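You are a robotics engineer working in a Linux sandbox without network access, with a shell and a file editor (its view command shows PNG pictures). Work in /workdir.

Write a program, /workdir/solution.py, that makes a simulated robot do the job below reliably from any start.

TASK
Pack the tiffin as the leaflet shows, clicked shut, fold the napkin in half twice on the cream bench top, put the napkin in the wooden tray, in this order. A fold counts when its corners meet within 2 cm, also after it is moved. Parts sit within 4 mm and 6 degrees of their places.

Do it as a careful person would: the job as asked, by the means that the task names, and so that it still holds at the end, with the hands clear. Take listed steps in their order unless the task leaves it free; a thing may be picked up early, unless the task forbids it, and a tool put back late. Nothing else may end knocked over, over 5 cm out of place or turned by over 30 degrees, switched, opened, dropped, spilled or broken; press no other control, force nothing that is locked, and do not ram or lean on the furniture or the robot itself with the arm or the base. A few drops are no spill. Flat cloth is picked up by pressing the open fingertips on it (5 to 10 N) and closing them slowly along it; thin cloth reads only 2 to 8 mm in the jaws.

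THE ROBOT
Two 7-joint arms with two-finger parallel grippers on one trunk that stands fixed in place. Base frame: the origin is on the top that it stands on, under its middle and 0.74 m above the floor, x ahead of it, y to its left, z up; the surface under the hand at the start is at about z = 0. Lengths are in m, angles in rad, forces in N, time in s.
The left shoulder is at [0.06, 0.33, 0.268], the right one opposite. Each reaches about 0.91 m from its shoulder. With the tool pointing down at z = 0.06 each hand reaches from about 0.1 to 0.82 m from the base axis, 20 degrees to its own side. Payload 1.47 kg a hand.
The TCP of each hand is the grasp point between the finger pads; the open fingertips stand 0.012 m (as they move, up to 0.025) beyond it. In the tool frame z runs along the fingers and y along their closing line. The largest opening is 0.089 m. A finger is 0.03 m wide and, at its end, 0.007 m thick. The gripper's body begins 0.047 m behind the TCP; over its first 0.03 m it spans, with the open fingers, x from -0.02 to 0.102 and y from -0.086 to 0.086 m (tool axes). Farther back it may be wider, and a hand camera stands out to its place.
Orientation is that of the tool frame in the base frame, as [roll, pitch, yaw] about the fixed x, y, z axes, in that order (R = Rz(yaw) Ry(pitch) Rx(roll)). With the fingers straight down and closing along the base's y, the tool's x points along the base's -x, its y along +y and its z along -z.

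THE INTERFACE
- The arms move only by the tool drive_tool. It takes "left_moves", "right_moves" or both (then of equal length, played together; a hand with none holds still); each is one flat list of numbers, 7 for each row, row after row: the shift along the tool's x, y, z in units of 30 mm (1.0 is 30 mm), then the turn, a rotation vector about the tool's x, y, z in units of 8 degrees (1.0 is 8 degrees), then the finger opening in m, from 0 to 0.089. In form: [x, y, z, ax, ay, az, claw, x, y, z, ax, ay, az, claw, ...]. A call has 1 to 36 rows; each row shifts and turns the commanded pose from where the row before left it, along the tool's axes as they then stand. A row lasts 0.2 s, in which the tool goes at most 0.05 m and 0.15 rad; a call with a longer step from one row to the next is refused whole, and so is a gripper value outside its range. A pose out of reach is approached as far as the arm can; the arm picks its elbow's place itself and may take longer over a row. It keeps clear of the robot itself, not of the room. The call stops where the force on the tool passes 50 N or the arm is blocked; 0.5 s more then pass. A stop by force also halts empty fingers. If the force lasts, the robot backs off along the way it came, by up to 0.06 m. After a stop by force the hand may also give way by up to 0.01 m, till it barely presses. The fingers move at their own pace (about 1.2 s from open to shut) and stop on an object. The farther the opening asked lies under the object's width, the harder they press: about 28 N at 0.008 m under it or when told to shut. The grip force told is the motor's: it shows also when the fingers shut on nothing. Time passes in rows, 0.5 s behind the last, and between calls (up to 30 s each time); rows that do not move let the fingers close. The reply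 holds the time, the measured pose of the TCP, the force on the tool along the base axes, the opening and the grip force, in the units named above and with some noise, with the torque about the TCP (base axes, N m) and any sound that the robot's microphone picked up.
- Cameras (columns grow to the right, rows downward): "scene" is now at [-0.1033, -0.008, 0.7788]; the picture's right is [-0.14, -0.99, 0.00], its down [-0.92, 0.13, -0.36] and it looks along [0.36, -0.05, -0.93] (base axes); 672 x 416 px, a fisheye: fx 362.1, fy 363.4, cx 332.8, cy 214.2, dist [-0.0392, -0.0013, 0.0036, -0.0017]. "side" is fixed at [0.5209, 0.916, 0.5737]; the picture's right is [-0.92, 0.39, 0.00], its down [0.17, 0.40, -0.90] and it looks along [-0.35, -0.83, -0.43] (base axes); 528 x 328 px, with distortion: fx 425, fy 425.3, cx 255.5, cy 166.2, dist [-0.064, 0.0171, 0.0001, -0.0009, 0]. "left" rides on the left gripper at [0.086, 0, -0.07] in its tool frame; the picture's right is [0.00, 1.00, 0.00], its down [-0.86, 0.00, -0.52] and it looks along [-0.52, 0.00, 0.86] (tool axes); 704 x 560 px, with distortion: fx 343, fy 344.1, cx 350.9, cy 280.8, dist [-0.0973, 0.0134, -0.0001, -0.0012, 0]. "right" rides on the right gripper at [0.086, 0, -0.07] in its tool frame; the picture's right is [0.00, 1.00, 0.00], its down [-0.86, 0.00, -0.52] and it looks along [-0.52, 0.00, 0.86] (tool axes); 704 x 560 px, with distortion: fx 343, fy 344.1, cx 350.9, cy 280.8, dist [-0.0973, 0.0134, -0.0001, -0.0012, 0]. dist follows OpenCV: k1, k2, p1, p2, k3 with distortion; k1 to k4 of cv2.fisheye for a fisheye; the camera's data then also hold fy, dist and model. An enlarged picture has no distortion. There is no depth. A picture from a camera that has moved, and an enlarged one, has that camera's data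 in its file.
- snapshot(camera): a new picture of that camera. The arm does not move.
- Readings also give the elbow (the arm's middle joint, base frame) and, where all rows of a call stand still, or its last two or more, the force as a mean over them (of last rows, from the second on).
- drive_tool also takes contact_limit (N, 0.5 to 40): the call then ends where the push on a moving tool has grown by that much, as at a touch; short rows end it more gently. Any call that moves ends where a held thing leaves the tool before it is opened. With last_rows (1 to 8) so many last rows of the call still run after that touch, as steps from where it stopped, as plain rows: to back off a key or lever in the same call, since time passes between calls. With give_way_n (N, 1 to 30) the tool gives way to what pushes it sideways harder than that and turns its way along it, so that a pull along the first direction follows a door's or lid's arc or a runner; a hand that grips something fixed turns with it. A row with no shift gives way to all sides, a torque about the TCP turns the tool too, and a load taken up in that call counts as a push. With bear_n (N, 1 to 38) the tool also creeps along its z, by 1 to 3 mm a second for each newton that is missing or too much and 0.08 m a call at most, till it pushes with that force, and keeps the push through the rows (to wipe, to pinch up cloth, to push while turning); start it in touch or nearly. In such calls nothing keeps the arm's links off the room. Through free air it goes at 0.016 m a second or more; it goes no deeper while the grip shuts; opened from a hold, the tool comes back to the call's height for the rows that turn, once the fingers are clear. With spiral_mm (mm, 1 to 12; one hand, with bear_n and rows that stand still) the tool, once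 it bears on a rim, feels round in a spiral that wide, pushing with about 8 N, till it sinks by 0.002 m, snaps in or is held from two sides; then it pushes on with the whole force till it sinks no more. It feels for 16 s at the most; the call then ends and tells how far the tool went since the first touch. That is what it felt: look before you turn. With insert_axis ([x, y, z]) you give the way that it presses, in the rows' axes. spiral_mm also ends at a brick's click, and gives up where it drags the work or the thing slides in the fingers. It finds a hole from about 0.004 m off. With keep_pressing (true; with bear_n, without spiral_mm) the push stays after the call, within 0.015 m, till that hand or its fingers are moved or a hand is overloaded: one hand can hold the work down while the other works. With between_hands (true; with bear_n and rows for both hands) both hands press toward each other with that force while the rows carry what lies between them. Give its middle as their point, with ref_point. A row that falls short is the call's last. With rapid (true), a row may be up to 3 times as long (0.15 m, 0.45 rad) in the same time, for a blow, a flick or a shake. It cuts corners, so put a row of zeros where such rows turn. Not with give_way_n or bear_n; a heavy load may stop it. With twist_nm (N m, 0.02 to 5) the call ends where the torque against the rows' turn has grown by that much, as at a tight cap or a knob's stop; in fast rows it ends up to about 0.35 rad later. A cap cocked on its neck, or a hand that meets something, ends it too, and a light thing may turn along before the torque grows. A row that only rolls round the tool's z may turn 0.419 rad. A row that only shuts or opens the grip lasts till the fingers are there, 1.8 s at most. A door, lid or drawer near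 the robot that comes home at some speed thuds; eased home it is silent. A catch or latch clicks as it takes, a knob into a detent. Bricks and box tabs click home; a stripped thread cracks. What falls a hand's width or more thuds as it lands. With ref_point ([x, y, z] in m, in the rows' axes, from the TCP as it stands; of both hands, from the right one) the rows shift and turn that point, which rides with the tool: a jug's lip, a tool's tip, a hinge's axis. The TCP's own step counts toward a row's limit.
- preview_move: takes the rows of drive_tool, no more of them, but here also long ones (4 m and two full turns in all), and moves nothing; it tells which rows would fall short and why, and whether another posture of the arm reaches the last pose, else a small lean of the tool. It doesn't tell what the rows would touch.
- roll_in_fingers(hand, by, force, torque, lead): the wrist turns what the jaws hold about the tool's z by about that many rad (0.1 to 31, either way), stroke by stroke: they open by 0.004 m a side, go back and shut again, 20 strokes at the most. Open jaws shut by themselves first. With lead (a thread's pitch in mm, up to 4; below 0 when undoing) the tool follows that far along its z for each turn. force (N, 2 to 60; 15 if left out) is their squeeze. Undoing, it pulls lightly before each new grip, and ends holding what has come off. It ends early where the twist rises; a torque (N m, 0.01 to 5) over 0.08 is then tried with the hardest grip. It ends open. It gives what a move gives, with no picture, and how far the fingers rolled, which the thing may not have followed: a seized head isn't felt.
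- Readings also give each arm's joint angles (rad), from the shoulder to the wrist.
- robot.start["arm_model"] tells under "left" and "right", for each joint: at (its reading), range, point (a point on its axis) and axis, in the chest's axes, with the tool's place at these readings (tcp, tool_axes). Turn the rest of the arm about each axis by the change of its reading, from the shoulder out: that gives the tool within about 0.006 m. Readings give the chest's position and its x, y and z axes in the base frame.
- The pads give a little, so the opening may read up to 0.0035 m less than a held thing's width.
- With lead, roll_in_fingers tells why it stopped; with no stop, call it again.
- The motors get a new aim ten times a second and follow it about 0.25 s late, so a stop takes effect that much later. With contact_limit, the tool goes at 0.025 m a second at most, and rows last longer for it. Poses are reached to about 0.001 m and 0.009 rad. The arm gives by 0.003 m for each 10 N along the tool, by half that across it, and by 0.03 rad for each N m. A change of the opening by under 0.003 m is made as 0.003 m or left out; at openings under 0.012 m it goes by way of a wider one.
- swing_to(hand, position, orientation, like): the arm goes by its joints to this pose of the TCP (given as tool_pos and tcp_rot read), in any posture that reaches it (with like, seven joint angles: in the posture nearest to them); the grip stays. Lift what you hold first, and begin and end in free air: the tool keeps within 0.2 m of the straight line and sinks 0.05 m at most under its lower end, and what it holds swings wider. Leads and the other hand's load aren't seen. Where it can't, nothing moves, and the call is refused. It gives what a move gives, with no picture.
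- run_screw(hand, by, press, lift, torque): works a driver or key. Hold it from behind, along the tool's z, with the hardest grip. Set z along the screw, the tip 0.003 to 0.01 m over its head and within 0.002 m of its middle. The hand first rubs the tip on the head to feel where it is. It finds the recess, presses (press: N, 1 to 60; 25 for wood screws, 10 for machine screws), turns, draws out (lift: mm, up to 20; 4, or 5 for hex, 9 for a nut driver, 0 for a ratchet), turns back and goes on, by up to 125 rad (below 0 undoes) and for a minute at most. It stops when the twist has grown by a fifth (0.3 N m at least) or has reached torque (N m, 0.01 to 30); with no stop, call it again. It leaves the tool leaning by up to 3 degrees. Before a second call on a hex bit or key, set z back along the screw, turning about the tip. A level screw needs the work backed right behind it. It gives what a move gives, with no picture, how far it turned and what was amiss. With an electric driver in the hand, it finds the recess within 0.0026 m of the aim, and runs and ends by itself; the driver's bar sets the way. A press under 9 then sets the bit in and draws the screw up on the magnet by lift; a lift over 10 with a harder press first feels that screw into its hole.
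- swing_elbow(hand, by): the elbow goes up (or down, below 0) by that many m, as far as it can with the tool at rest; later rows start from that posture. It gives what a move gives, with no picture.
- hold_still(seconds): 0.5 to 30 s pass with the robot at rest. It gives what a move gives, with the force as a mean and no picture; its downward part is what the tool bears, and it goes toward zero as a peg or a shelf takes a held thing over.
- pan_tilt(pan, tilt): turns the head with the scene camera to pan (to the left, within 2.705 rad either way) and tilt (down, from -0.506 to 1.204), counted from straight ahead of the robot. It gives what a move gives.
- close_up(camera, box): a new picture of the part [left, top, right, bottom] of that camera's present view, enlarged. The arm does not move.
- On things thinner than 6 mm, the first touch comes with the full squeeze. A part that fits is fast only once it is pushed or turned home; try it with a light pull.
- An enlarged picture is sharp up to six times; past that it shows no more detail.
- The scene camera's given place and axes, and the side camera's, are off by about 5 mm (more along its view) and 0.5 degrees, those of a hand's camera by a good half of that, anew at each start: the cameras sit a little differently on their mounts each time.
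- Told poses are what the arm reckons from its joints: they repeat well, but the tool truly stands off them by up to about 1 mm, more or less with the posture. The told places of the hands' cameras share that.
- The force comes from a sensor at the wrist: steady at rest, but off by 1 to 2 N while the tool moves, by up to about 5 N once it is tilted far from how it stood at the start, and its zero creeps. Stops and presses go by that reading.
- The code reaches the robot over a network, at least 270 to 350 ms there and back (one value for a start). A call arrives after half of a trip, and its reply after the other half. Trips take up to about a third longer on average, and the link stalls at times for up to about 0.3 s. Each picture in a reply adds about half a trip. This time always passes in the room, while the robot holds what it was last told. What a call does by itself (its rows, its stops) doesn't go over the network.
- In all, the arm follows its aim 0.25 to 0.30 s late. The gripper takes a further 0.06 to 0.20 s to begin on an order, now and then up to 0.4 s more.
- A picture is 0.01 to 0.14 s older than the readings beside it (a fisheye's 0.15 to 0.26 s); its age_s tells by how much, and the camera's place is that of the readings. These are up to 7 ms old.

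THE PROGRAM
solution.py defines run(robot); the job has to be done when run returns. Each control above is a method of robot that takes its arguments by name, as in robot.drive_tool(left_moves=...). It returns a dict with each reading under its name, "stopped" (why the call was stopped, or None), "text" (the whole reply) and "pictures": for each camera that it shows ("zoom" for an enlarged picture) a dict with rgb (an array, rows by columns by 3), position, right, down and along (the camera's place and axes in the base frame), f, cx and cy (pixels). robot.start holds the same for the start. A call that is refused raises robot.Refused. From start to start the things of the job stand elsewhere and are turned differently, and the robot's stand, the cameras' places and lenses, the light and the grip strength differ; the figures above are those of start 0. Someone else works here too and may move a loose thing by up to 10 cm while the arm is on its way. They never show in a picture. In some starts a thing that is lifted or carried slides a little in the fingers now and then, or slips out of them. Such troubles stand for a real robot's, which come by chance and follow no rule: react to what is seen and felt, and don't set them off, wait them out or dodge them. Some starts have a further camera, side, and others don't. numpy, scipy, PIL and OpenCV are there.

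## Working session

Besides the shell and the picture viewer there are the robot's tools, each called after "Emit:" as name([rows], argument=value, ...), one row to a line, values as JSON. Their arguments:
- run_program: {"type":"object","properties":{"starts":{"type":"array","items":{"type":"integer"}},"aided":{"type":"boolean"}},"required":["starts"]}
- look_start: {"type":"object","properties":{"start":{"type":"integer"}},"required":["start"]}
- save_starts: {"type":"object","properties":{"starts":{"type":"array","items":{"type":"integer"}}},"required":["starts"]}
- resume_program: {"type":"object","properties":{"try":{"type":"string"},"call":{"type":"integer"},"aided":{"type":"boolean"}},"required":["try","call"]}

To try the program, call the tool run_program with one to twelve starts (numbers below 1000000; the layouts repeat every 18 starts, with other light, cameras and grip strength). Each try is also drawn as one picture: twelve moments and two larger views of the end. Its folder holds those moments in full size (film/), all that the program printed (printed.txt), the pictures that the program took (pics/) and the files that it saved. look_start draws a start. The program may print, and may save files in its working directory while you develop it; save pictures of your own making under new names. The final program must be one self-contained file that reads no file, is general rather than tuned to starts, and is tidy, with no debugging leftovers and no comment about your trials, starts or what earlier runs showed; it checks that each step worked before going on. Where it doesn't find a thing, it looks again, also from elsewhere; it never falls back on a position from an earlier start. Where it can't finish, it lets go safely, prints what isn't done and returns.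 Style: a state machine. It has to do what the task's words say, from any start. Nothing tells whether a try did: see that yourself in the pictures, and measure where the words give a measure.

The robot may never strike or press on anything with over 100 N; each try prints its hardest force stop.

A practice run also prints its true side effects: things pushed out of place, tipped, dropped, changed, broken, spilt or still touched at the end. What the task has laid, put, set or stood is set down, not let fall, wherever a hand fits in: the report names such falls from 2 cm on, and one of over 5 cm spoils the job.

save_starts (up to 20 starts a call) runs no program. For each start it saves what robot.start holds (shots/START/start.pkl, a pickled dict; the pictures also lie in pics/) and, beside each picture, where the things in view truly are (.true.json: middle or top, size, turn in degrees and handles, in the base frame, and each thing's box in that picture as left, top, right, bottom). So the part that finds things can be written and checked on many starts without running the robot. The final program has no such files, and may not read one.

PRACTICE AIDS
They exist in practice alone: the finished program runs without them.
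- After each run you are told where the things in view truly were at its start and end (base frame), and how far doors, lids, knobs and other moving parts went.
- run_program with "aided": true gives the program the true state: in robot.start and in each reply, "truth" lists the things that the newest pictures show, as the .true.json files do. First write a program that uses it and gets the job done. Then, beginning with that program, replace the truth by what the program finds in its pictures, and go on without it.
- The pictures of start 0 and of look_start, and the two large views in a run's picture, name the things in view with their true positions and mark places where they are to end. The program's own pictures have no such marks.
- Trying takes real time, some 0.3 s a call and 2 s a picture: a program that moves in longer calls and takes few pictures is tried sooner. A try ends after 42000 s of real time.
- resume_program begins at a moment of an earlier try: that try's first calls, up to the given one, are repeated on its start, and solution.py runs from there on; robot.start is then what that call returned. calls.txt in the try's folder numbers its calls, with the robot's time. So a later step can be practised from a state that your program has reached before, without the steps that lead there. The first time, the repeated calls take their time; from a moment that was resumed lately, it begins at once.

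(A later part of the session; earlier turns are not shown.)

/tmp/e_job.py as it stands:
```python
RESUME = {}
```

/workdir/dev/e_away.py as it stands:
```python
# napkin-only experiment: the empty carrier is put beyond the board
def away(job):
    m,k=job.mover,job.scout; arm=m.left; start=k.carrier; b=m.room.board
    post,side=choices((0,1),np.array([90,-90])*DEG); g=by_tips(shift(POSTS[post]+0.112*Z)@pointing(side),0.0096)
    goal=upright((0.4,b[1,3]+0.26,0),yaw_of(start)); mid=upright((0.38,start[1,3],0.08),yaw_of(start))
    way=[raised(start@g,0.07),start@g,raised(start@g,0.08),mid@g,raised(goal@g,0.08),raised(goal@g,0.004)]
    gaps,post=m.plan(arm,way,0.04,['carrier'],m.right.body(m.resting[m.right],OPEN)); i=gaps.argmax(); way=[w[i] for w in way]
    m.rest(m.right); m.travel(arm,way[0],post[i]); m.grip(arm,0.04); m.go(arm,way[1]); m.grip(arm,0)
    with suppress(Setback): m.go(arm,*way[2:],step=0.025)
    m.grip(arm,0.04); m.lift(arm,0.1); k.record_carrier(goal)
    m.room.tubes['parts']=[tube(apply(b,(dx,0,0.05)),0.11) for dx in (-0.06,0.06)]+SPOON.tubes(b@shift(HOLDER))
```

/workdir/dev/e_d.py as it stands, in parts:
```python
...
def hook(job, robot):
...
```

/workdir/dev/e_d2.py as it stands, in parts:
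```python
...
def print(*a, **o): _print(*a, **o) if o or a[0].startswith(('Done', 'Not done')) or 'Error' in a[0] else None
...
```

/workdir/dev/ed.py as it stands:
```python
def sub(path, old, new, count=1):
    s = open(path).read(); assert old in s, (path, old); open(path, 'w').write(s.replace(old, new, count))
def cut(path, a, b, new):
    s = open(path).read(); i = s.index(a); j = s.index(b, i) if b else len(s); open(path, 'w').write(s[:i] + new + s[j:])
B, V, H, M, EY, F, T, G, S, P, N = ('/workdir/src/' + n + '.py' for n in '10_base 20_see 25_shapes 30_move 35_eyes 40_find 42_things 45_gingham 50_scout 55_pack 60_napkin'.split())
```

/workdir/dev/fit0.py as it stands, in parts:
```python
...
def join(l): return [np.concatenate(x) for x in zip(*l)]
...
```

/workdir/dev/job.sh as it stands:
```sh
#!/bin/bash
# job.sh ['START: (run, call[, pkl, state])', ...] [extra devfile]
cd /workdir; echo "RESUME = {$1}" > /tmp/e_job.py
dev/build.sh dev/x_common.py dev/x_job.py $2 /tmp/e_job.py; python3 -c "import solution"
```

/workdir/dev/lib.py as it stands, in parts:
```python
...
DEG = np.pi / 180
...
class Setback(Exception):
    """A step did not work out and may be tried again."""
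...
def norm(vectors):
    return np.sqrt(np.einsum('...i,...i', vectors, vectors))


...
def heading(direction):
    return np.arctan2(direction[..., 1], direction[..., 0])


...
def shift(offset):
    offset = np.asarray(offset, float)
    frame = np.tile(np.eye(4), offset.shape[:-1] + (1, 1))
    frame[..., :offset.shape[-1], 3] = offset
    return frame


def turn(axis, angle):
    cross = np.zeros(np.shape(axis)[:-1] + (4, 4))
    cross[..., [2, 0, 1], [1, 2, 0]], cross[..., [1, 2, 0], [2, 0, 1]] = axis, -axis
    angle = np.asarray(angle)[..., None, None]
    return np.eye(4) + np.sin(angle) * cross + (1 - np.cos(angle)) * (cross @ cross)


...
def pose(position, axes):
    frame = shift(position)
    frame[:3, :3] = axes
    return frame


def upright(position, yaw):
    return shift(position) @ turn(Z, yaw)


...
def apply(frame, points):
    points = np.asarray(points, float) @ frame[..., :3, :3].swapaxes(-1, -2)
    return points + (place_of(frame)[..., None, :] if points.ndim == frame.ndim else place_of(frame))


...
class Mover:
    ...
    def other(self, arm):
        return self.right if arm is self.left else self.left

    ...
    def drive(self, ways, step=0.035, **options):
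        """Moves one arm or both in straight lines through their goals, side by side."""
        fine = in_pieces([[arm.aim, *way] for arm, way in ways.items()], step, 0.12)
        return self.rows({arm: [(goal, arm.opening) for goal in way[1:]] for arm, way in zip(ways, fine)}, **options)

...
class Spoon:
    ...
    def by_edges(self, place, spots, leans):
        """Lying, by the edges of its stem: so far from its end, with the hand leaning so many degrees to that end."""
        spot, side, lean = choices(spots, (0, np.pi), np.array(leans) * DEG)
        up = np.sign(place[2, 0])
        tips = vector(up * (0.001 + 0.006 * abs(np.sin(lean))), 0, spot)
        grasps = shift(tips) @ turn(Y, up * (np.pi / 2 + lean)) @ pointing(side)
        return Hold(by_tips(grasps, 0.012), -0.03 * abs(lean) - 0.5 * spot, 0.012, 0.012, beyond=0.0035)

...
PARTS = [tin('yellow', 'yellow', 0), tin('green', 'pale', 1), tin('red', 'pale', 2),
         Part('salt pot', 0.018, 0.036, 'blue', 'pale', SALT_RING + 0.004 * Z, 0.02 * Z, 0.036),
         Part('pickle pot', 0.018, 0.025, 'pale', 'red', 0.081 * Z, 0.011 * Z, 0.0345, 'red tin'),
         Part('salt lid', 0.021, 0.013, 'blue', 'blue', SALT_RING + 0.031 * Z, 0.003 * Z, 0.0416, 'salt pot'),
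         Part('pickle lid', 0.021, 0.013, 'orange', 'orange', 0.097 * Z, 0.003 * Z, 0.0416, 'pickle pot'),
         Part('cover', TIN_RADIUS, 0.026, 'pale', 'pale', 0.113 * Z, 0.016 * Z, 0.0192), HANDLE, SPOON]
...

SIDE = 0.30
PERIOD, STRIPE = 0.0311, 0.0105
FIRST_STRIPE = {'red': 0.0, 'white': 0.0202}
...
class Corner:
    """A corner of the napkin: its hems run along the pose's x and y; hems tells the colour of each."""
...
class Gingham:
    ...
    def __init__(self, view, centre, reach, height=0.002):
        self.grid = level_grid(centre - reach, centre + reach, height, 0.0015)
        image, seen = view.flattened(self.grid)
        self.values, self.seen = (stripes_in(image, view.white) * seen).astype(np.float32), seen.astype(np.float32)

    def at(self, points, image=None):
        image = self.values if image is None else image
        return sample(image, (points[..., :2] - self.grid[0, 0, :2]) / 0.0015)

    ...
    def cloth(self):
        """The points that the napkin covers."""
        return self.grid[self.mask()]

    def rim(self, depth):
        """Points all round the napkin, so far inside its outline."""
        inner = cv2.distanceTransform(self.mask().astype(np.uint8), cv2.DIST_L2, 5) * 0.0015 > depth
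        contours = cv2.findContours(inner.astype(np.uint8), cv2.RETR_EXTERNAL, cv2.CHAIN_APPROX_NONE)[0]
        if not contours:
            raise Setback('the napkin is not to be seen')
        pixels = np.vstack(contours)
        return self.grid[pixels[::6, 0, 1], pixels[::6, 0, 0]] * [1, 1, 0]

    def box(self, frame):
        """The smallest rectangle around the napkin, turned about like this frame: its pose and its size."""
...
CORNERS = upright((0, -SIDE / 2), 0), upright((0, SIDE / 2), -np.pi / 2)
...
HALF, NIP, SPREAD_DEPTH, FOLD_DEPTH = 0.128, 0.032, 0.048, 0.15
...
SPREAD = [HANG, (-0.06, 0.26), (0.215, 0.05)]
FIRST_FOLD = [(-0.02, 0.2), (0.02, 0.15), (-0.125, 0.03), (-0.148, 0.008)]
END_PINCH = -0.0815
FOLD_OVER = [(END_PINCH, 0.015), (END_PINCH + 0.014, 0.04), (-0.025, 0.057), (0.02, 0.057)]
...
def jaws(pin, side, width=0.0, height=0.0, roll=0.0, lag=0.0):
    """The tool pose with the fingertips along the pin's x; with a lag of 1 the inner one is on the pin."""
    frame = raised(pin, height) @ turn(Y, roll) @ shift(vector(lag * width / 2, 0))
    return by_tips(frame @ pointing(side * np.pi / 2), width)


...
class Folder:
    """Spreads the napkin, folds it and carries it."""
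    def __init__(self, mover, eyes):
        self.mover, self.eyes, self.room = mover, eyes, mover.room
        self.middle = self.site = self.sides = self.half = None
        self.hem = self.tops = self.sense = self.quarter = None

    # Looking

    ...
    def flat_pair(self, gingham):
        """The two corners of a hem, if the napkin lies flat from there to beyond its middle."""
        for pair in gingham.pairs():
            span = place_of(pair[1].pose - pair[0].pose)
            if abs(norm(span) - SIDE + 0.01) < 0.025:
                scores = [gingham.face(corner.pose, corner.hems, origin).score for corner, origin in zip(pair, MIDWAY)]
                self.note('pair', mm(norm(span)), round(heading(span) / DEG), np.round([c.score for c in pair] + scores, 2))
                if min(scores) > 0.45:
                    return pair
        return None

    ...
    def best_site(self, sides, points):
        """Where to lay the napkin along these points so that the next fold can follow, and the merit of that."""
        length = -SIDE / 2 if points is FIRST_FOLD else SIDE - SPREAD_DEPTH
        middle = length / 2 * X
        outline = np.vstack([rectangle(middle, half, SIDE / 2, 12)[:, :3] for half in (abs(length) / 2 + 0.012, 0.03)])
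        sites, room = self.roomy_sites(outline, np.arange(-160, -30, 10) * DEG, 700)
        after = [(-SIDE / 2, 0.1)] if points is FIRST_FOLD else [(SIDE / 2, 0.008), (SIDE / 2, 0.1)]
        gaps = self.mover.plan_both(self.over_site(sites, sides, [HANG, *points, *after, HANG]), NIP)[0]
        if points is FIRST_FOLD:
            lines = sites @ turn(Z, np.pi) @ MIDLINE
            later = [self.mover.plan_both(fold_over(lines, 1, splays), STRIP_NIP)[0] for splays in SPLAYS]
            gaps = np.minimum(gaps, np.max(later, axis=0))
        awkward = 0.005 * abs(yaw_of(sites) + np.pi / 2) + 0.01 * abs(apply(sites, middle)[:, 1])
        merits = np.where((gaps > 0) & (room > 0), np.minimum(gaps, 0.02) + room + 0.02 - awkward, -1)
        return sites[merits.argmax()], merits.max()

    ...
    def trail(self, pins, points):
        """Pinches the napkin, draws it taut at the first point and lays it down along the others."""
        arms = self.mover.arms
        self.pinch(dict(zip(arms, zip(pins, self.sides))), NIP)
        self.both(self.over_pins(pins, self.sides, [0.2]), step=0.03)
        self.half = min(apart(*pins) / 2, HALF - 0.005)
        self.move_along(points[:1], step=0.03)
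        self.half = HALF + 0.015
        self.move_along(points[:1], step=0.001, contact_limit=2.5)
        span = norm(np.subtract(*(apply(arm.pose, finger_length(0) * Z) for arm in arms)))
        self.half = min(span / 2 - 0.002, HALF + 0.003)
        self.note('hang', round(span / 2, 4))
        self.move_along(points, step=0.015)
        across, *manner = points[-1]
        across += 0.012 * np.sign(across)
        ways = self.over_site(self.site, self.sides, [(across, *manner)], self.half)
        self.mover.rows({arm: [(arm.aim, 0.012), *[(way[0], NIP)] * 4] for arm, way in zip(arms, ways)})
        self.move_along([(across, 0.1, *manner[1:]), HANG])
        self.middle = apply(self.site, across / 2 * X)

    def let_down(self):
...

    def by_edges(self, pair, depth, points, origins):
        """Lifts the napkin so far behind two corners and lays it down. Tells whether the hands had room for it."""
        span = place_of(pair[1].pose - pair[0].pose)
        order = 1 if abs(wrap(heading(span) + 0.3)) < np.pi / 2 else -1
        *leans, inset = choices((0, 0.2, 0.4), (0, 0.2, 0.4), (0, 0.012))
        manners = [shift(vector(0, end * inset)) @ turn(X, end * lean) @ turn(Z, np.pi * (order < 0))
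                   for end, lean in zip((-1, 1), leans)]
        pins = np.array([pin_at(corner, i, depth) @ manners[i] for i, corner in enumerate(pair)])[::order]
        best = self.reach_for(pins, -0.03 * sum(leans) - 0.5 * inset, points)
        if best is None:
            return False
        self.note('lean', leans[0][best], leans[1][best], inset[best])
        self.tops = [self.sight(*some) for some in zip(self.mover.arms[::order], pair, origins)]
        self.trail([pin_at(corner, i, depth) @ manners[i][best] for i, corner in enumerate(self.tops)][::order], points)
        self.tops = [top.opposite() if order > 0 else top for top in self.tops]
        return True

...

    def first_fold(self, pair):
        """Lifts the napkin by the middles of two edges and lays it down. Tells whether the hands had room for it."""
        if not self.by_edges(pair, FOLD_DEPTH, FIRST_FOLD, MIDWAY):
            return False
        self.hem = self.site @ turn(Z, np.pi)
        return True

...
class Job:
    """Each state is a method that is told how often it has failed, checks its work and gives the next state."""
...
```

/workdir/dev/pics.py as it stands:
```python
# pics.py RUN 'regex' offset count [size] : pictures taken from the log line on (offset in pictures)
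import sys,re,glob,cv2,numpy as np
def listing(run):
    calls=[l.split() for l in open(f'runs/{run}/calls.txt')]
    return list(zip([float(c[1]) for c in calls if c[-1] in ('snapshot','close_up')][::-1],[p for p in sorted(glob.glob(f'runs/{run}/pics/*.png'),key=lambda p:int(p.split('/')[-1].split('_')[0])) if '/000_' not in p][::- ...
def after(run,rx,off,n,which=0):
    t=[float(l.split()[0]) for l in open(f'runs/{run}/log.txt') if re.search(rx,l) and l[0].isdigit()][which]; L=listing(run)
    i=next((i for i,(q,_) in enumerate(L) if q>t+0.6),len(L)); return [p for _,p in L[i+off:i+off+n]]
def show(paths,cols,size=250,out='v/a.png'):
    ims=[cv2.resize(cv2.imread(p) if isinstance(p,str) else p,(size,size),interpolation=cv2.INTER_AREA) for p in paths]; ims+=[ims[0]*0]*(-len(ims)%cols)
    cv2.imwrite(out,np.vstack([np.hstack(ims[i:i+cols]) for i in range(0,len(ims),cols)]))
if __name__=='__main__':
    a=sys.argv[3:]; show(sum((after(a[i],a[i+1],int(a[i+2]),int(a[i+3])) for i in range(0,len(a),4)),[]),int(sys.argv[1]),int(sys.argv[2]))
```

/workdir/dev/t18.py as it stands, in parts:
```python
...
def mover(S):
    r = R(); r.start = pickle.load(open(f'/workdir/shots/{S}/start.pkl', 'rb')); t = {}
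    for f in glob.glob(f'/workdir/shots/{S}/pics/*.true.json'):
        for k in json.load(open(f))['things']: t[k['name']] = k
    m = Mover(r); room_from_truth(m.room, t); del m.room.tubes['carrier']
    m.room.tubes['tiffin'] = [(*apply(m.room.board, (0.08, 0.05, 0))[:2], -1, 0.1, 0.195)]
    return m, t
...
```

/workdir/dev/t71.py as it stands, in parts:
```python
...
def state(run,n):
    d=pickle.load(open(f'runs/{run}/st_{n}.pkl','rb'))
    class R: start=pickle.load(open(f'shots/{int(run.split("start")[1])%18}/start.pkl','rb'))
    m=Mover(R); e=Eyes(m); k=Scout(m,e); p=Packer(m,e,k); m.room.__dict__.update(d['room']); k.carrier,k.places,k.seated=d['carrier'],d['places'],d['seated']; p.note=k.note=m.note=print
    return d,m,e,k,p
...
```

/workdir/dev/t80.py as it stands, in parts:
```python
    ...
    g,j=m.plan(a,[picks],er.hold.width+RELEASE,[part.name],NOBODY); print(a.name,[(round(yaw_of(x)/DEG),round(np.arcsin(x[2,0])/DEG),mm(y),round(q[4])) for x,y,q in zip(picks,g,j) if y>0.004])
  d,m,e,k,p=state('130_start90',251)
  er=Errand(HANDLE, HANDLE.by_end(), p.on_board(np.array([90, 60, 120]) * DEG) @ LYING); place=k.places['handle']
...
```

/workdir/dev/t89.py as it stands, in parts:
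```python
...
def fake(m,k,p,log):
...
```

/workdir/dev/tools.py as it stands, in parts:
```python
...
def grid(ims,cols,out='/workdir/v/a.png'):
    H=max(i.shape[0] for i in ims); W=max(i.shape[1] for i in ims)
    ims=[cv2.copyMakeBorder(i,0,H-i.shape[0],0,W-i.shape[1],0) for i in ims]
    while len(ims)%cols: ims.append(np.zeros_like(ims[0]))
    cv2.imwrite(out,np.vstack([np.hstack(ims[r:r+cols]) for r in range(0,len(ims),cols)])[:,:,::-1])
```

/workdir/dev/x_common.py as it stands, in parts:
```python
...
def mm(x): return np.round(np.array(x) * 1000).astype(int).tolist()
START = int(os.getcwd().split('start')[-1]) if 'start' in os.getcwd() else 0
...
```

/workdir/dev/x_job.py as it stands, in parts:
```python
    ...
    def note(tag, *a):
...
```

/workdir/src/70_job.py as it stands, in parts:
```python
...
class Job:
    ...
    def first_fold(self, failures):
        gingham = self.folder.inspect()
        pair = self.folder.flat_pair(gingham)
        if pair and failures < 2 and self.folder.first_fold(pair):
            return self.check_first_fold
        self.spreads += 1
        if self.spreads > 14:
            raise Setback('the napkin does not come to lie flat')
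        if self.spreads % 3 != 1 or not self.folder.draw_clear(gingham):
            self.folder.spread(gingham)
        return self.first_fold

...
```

```bash
cd /workdir && cp -r src dev/src_138pre && cat > /tmp/e1.py <<'E'
from ed import *
J='/workdir/src/70_job.py'
sub(N,"""END_PINCH = -0.0815""","""LAY_BACK = [(-0.02, 0.25), (0.02, 0.2), (-0.17, 0.035), (-0.195, 0.008)]
END_PINCH = -0.0815""")
sub(N,"""        self.hem = self.tops = self.sense = self.quarter = None
""","""        self.hem = self.tops = self.sense = self.quarter = None
        self.trailed = np.zeros(3)    # the direction in which the napkin was last laid down
""")
sub(N,"""            if abs(norm(span) - SIDE + 0.01) < 0.025:
""","""            if abs(norm(span) - SIDE + 0.01) < 0.025 and self.trailed @ pair[0].pose[:3, 0] > -0.5:
""")
sub(N,"""        length = -SIDE / 2 if points is FIRST_FOLD else SIDE - SPREAD_DEPTH
""","""        length = SIDE - SPREAD_DEPTH if points is SPREAD else points[-1][0] - 0.002
""")
sub(N,"""        after = [(-SIDE / 2, 0.1)] if points is FIRST_FOLD else [(SIDE / 2, 0.008), (SIDE / 2, 0.1)]
""","""        after = [(np.sign(length) * SIDE / 2, height) for height in (0.008, 0.1)]
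""")
sub(N,"""        self.middle = apply(self.site, across / 2 * X)
""","""        self.middle, self.trailed = apply(self.site, across / 2 * X), np.sign(across) * self.site[:3, 0]
""")
sub(N,"def by_edges(self, pair, depth, points, origins):","def by_edges(self, pair, depth, points, origins=()):")
sub(N,"zip(self.mover.arms[::order], pair, origins)]\n","zip(self.mover.arms[::order], pair, origins)] or pair\n")
sub(N,"""    def first_fold(self, pair):""","""    def lay_back(self, gingham):
        \"\"\"Turns a spread napkin back by a hem that got tucked under, which opens the other. Tells whether it did.\"\"\"
        box, (length, width) = gingham.box(upright((0, 0), heading(self.trailed)))
        covered = len(gingham.cloth()) * CELL ** 2 / width
        if self.trailed[1] >= 0 or abs(width - SIDE) > 0.02 or not max(0.87 * length, 0.18) < covered < 0.237:
            return False
        hem = box @ shift((length / 2 - FOLD_DEPTH - SPREAD_DEPTH) * X)
        return self.by_edges([Corner(hem @ frame, (), 0) for frame in CORNERS], SPREAD_DEPTH, LAY_BACK)

    def first_fold(self, pair):""")
sub(G,"SIDE = 0.30\n","SIDE, CELL = 0.30, 0.0015\n")
sub(G,"height, 0.0015)","height, CELL)"); sub(G,"self.grid[0, 0, :2]) / 0.0015)","self.grid[0, 0, :2]) / CELL)"); sub(G,"5) * 0.0015 > depth","5) * CELL > depth")
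sub(J,"""        pair = self.folder.flat_pair(gingham)
""","""        if self.spreads > 2 and failures < 2 and self.folder.lay_back(gingham):
            return self.first_fold
        pair = self.folder.flat_pair(gingham)
""")
sub(J,"self.spreads > 14","self.spreads > 20")
E
PYTHONPATH=dev python3 /tmp/e1.py; dev/job.sh; cat dev/t71.py | head -40; sed -n 1,60p dev/t89.py
```

```text
import sys; sys.path.insert(0,'dev')
from off import *
import pickle
def state(run,n):
    d=pickle.load(open(f'runs/{run}/st_{n}.pkl','rb'))
    class R: start=pickle.load(open(f'shots/{int(run.split("start")[1])%18}/start.pkl','rb'))
    m=Mover(R); e=Eyes(m); k=Scout(m,e); p=Packer(m,e,k); m.room.__dict__.update(d['room']); k.carrier,k.places,k.seated=d['carrier'],d['places'],d['seated']; p.note=k.note=m.note=print
    return d,m,e,k,p
if __name__=='__main__':
  for run,n,pics in (('126_start58',12,('013','015')),('126_start67',38,('035','038'))):
    d,m,e,k,p=state(run,n)
    print(run,mm(place_of(k.carrier)),yaw_of(k.carrier)/DEG)
    mid=place_of(k.carrier)
    for q,reach in zip(pics,(0.17,0.03)):
        v=view(f'runs/{run}/pics/{q}_zoom.png')
        low,high=mid-reach-0.07,mid+reach+0.07
        c=find_circles(v,low,high,0.006,[0.058,0.045,0.0405],25)
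        print(q,[(mm(x[:2]),mm(m.room.free_top(x,['carrier']))) for x in c[:6]])
        s,me=find_carrier([v],m.room,k.outline,0,low,high); print(mm(place_of(s.pose)),yaw_of(s.pose)/DEG,me)
        gs=[Sighting(k.outline,upright(m.room.on_ground(c[0]),y),STANDING) for y in np.arange(0,360,5)*DEG]
        print(np.round([g.scan([v],0.006,0.002) for g in gs],2))
        mid=place_of(s.pose)
# dry runs of the recovery with a fake robot that follows its orders
from t71 import *
import time
from multiprocessing import Pool
def fake(m,k,p,log):
    def rows(rows,**o):
        for arm,some in rows.items():
            for g,w in some:
                j,ok=arm.solve(g[None],arm.joints[None])
                if not ok[0]: raise FellShort('fake '+'/'.join(f.name for f in __import__('traceback').extract_stack()[-6:-3])+str(np.round(j[0],1)))
                arm.joints=j[0]; arm.pose=arm.aim=g; arm.opening=w; arm.width=max(w,W[0]) if w<W[0] else w
        return False
    def swing(arm,goal,joints,splits=2): arm.joints=joints; arm.pose=arm.aim=goal; return True
    W=[0]; seize=p.seize
    def sz(er,*a): W[0]=er.hold.width; log.append(a[0].name[0]); return seize(er,*a)
    p.sight_spoon=lambda *a:True
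    m.rows,m.swing,p.seize=rows,swing,sz; k.confirm=lambda arm,part:k.places[part.name]; p.measure_held=lambda *a:None
    sd=p.set_down; G=[0]
    def set_down(*a): G[0]=sd(*a); return G[0]
    p.origin=(SPOON,None); p.set_down=set_down; k.hunt=lambda part,q: k.record(part, shift(m.room.on_ground(q)) if G[0][2,2]>0.7 else upright(q,heading(G[0][:3,2]))@turn(Y,np.pi/2))
    p.note=k.note=m.note=lambda *a: log.append(str(a[1:]).replace(' ','').replace('array','')) if a[0]=='pass' else None
    for arm in m.arms: arm.joints=m.resting[arm]; arm.pose=arm.aim=REST[arm.name]
def states(run):
    for l in open(f'runs/{run}/log.txt'):
        if ' STATE pack' in l or ' STATE park' in l: yield l.split()[2],int(l.split()[-1])
def spoon(run):
    S=list(states(run)); out=[]; rng=np.random.default_rng(int(run.split('start')[1]))
    vac=place_of(state(run,[n for s,n in S if s=='park'][0])[3].carrier)
    for i in range(4):
        d,m,e,k,p=state(run,S[-1][1]); log=[]; fake(m,k,p,log); p.vacated=vac
        if 'spoon' not in k.places: return 'no spoon'
        h=k.places['spoon']; m.room.tubes['holder']=[tube(apply(h,0.032*Z),0.015)]; k.forget(SPOON)
        while True:
            c=place_of(h)+rng.uniform(0,0.8)*(apply(k.carrier,SLOT)-place_of(h))+rng.normal(size=3)*0.04; ly=SPOON.lying[i%2]
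            f=upright(m.room.on_ground(c),rng.uniform(-3,3))@shift(-0.055*ly[:2,2])@ly
            if m.room.gaps(apply(f,SPOON.balls[:,:3])).min()>0.008: break
        k.record(SPOON,f); t=time.time()
        try: arm=p.hand_over(); p.carry(arm,p.errand(SPOON)); log.append('ok')
        except Setback as s: log.append(f'!{s} {mm(apply(f,0.05*Z))} d{mm(norm((apply(f,0.05*Z)-place_of(k.carrier))[:2]))}')
        out.append(' '.join(log))
    return run[9:]+': '+' | '.join(out)
def rounds(run):
    out=[]; rng=np.random.default_rng(int(run.split('start')[1]))
    for s,n in states(run):
        d,m,e,k,p=state(run,n); part=NAMED[d['waiting'][0]]; log=[]; fake(m,k,p,log)
        if part not in PARTS[:7] or part.name not in k.places: continue
        h=k.places[part.name]; k.forget(part)
        for _ in range(999):
            c=place_of(h)+rng.uniform(0,0.7)*(place_of(k.carrier)-place_of(h))+rng.normal(size=3)*0.02
            if m.room.free_top(c,['board'])>part.radius+0.003: break
        f=upright(m.room.on_ground(c),rng.uniform(-3,3))@(part.inverted if part.is_lid else shift(part.radius*Z)@turn(Y,np.pi/2)@shift(-part.middle))
        k.record(part,f)
        try: p.fetch(part)
        except Setback as s: log.append(f'!{s} {mm(place_of(f))}')
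        out.append(''.join(log))
    return run[9:]+': '+' | '.join(out)
if __name__=='__main__': print('\n'.join(Pool(2).map(globals()[sys.argv[1]],[r[5:] for r in sorted(glob.glob('runs/130_*')) if 'park' in open(r+'/log.txt').read()])))
```

```bash
cd /workdir && cat > /tmp/e1.py <<'E'
from ed import *
sub(N,"""        self.trailed = np.zeros(3)    # the direction in which the napkin was last laid down
""","")
sub(N,"self.middle = self.site = self.sides = self.half = None","self.middle = self.site = self.sides = self.half = self.laid = None")
sub(N,"""            if abs(norm(span) - SIDE + 0.01) < 0.025 and self.trailed @ pair[0].pose[:3, 0] > -0.5:
""","""            crease = self.laid is LAY_BACK and pair[0].pose[:3, 0] @ self.site[:3, 0] > 0
            if abs(norm(span) - SIDE + 0.01) < 0.025 and not crease:
""")
sub(N,"""        self.middle, self.trailed = apply(self.site, across / 2 * X), np.sign(across) * self.site[:3, 0]
""","""        self.middle, self.laid = apply(self.site, across / 2 * X), points
""")
sub(N,"""        box, (length, width) = gingham.box(upright((0, 0), heading(self.trailed)))
        covered = len(gingham.cloth()) * CELL ** 2 / width
        if self.trailed[1] >= 0 or abs(""","""        if self.laid is not SPREAD:
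            return False
        box, (length, width) = gingham.box(self.site)
        covered = len(gingham.cloth()) * CELL ** 2 / width
        self.note('covered', mm([length, width, covered]))
        if abs(""")
E
PYTHONPATH=dev python3 /tmp/e1.py; dev/job.sh; cat > dev/t92.py <<'E'
# dry run of lay_back and the fold from there
from t89 import *
from pics import listing
def one(run):
    n=[int(l.split()[-1]) for l in open(f'runs/{run}/log.txt') if ' STATE first_fold' in l][1]
    d,m,e,k,p=state(run,n); log=[]; fake(m,k,p,log); f=Folder(m,e); f.note=lambda *a: log.append(str(a)) if a[0] in('site','lean') else None
    site=[l for l in open(f'runs/{run}/log.txt') if ' site ' in l][0].split('site ')[1]; xy=eval(site[:site.index(']')+1]); yaw=int(site.split('] ')[1].split()[0])
    f.site=upright(np.array(xy)/1000,yaw*DEG); f.laid=SPREAD
    class Gm:
        def box(s,fr): return fr@shift(0.105*X),(0.235,0.3)
        def cloth(s): return np.zeros(int(0.225*0.3/0.0015**2))
    f.pinch=lambda holds,w:f.mover.drive({a:[jaws(*h,w,0.007)] for a,h in holds.items()}); f.sight=lambda a,c,o:c
    try:
        log.append(f.lay_back(Gm()))
        hem=f.site@turn(Z,np.pi); log.append(f.first_fold([Corner(hem@c,('red','red'),1) for c in CORNERS]))
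    except Setback as s: log.append(f'!{s}')
    return run+' '+' '.join(map(str,log)).replace('np.float64','')
print('\n'.join(Pool(2).map(one,['130_start90','130_start91','130_start92','130_start97','130_start103','126_start59'])))
E
time python3 dev/t92.py
```

```text
130_start90 ('site', [290, -222], -90, (-1, -1)) ('lean', (0.2), (0.0), (0.0)) True ('site', [305, -222], -90, (-1, -1)) ('lean', (0.0), (0.0), (0.0)) True
130_start91 ('site', [290, -221], -90, (-1, -1)) ('lean', (0.2), (0.0), (0.0)) True ('site', [305, -266], -90, (-1, -1)) ('lean', (0.0), (0.0), (0.0)) True
130_start92 ('site', [230, 41], -150, (-1, -1)) ('lean', (0.2), (0.4), (0.0)) True ('site', [305, -64], -90, (-1, -1)) ('lean', (0.0), (0.0), (0.0)) True
130_start97 ('site', [305, -99], -90, (-1, -1)) ('lean', (0.0), (0.4), (0.0)) True ('site', [275, -84], -100, (-1, -1)) ('lean', (0.0), (0.0), (0.0)) True
130_start103 ('site', [230, 8], -150, (-1, -1)) ('lean', (0.2), (0.4), (0.0)) True ('site', [290, -82], -100, (-1, -1)) ('lean', (0.0), (0.0), (0.0)) True
126_start59 ('site', [245, 49], -160, (1, 1)) ('lean', (0.0), (0.2), (0.0)) True ('site', [305, -56], -90, (-1, -1)) ('lean', (0.0), (0.0), (0.0)) True
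real	2m38.898s
user	5m4.823s
sys	0m6.707s
```

```bash
cd /workdir && cat > dev/e_r.py <<'E'

# mixed batch: napkin only with the first quarter rejected, or the whole job with two injected drops
STATS = False
FULL = (202, 207, 210, 215)
def DROPS(dice): return {'spoon': 1, PARTS[dice.integers(9)].name: 1}
_print = print
def print(*a, **o): _print(*a, **o) if o.get('file') or str(a[0]).startswith(('Done', 'Not done')) or 'Error' in str(a[0]) else None
_run = run
def run(robot):
    if START in FULL: return _run(robot)
    try:
        job = Job(robot); s = hook(job, robot); f = job.folder
        def bare(failures):
            away(job); job.to_do.pop(0); return job.first_fold
        job.find_parts = bare; check, count = f.check_quarter, [0]
        def once(height):
            count[0] += 1
            if count[0] > 1: return check(height)
            with suppress(Setback): check(height)
            job.spreads += 6
            raise Setback('forced')
        f.check_quarter = once
        job.run(job.survey)
    except Exception: print(traceback.format_exc()[-500:])
E
dev/job.sh "" "dev/e_d.py dev/e_away.py dev/e_r.py"
```

```text
(no output)
```

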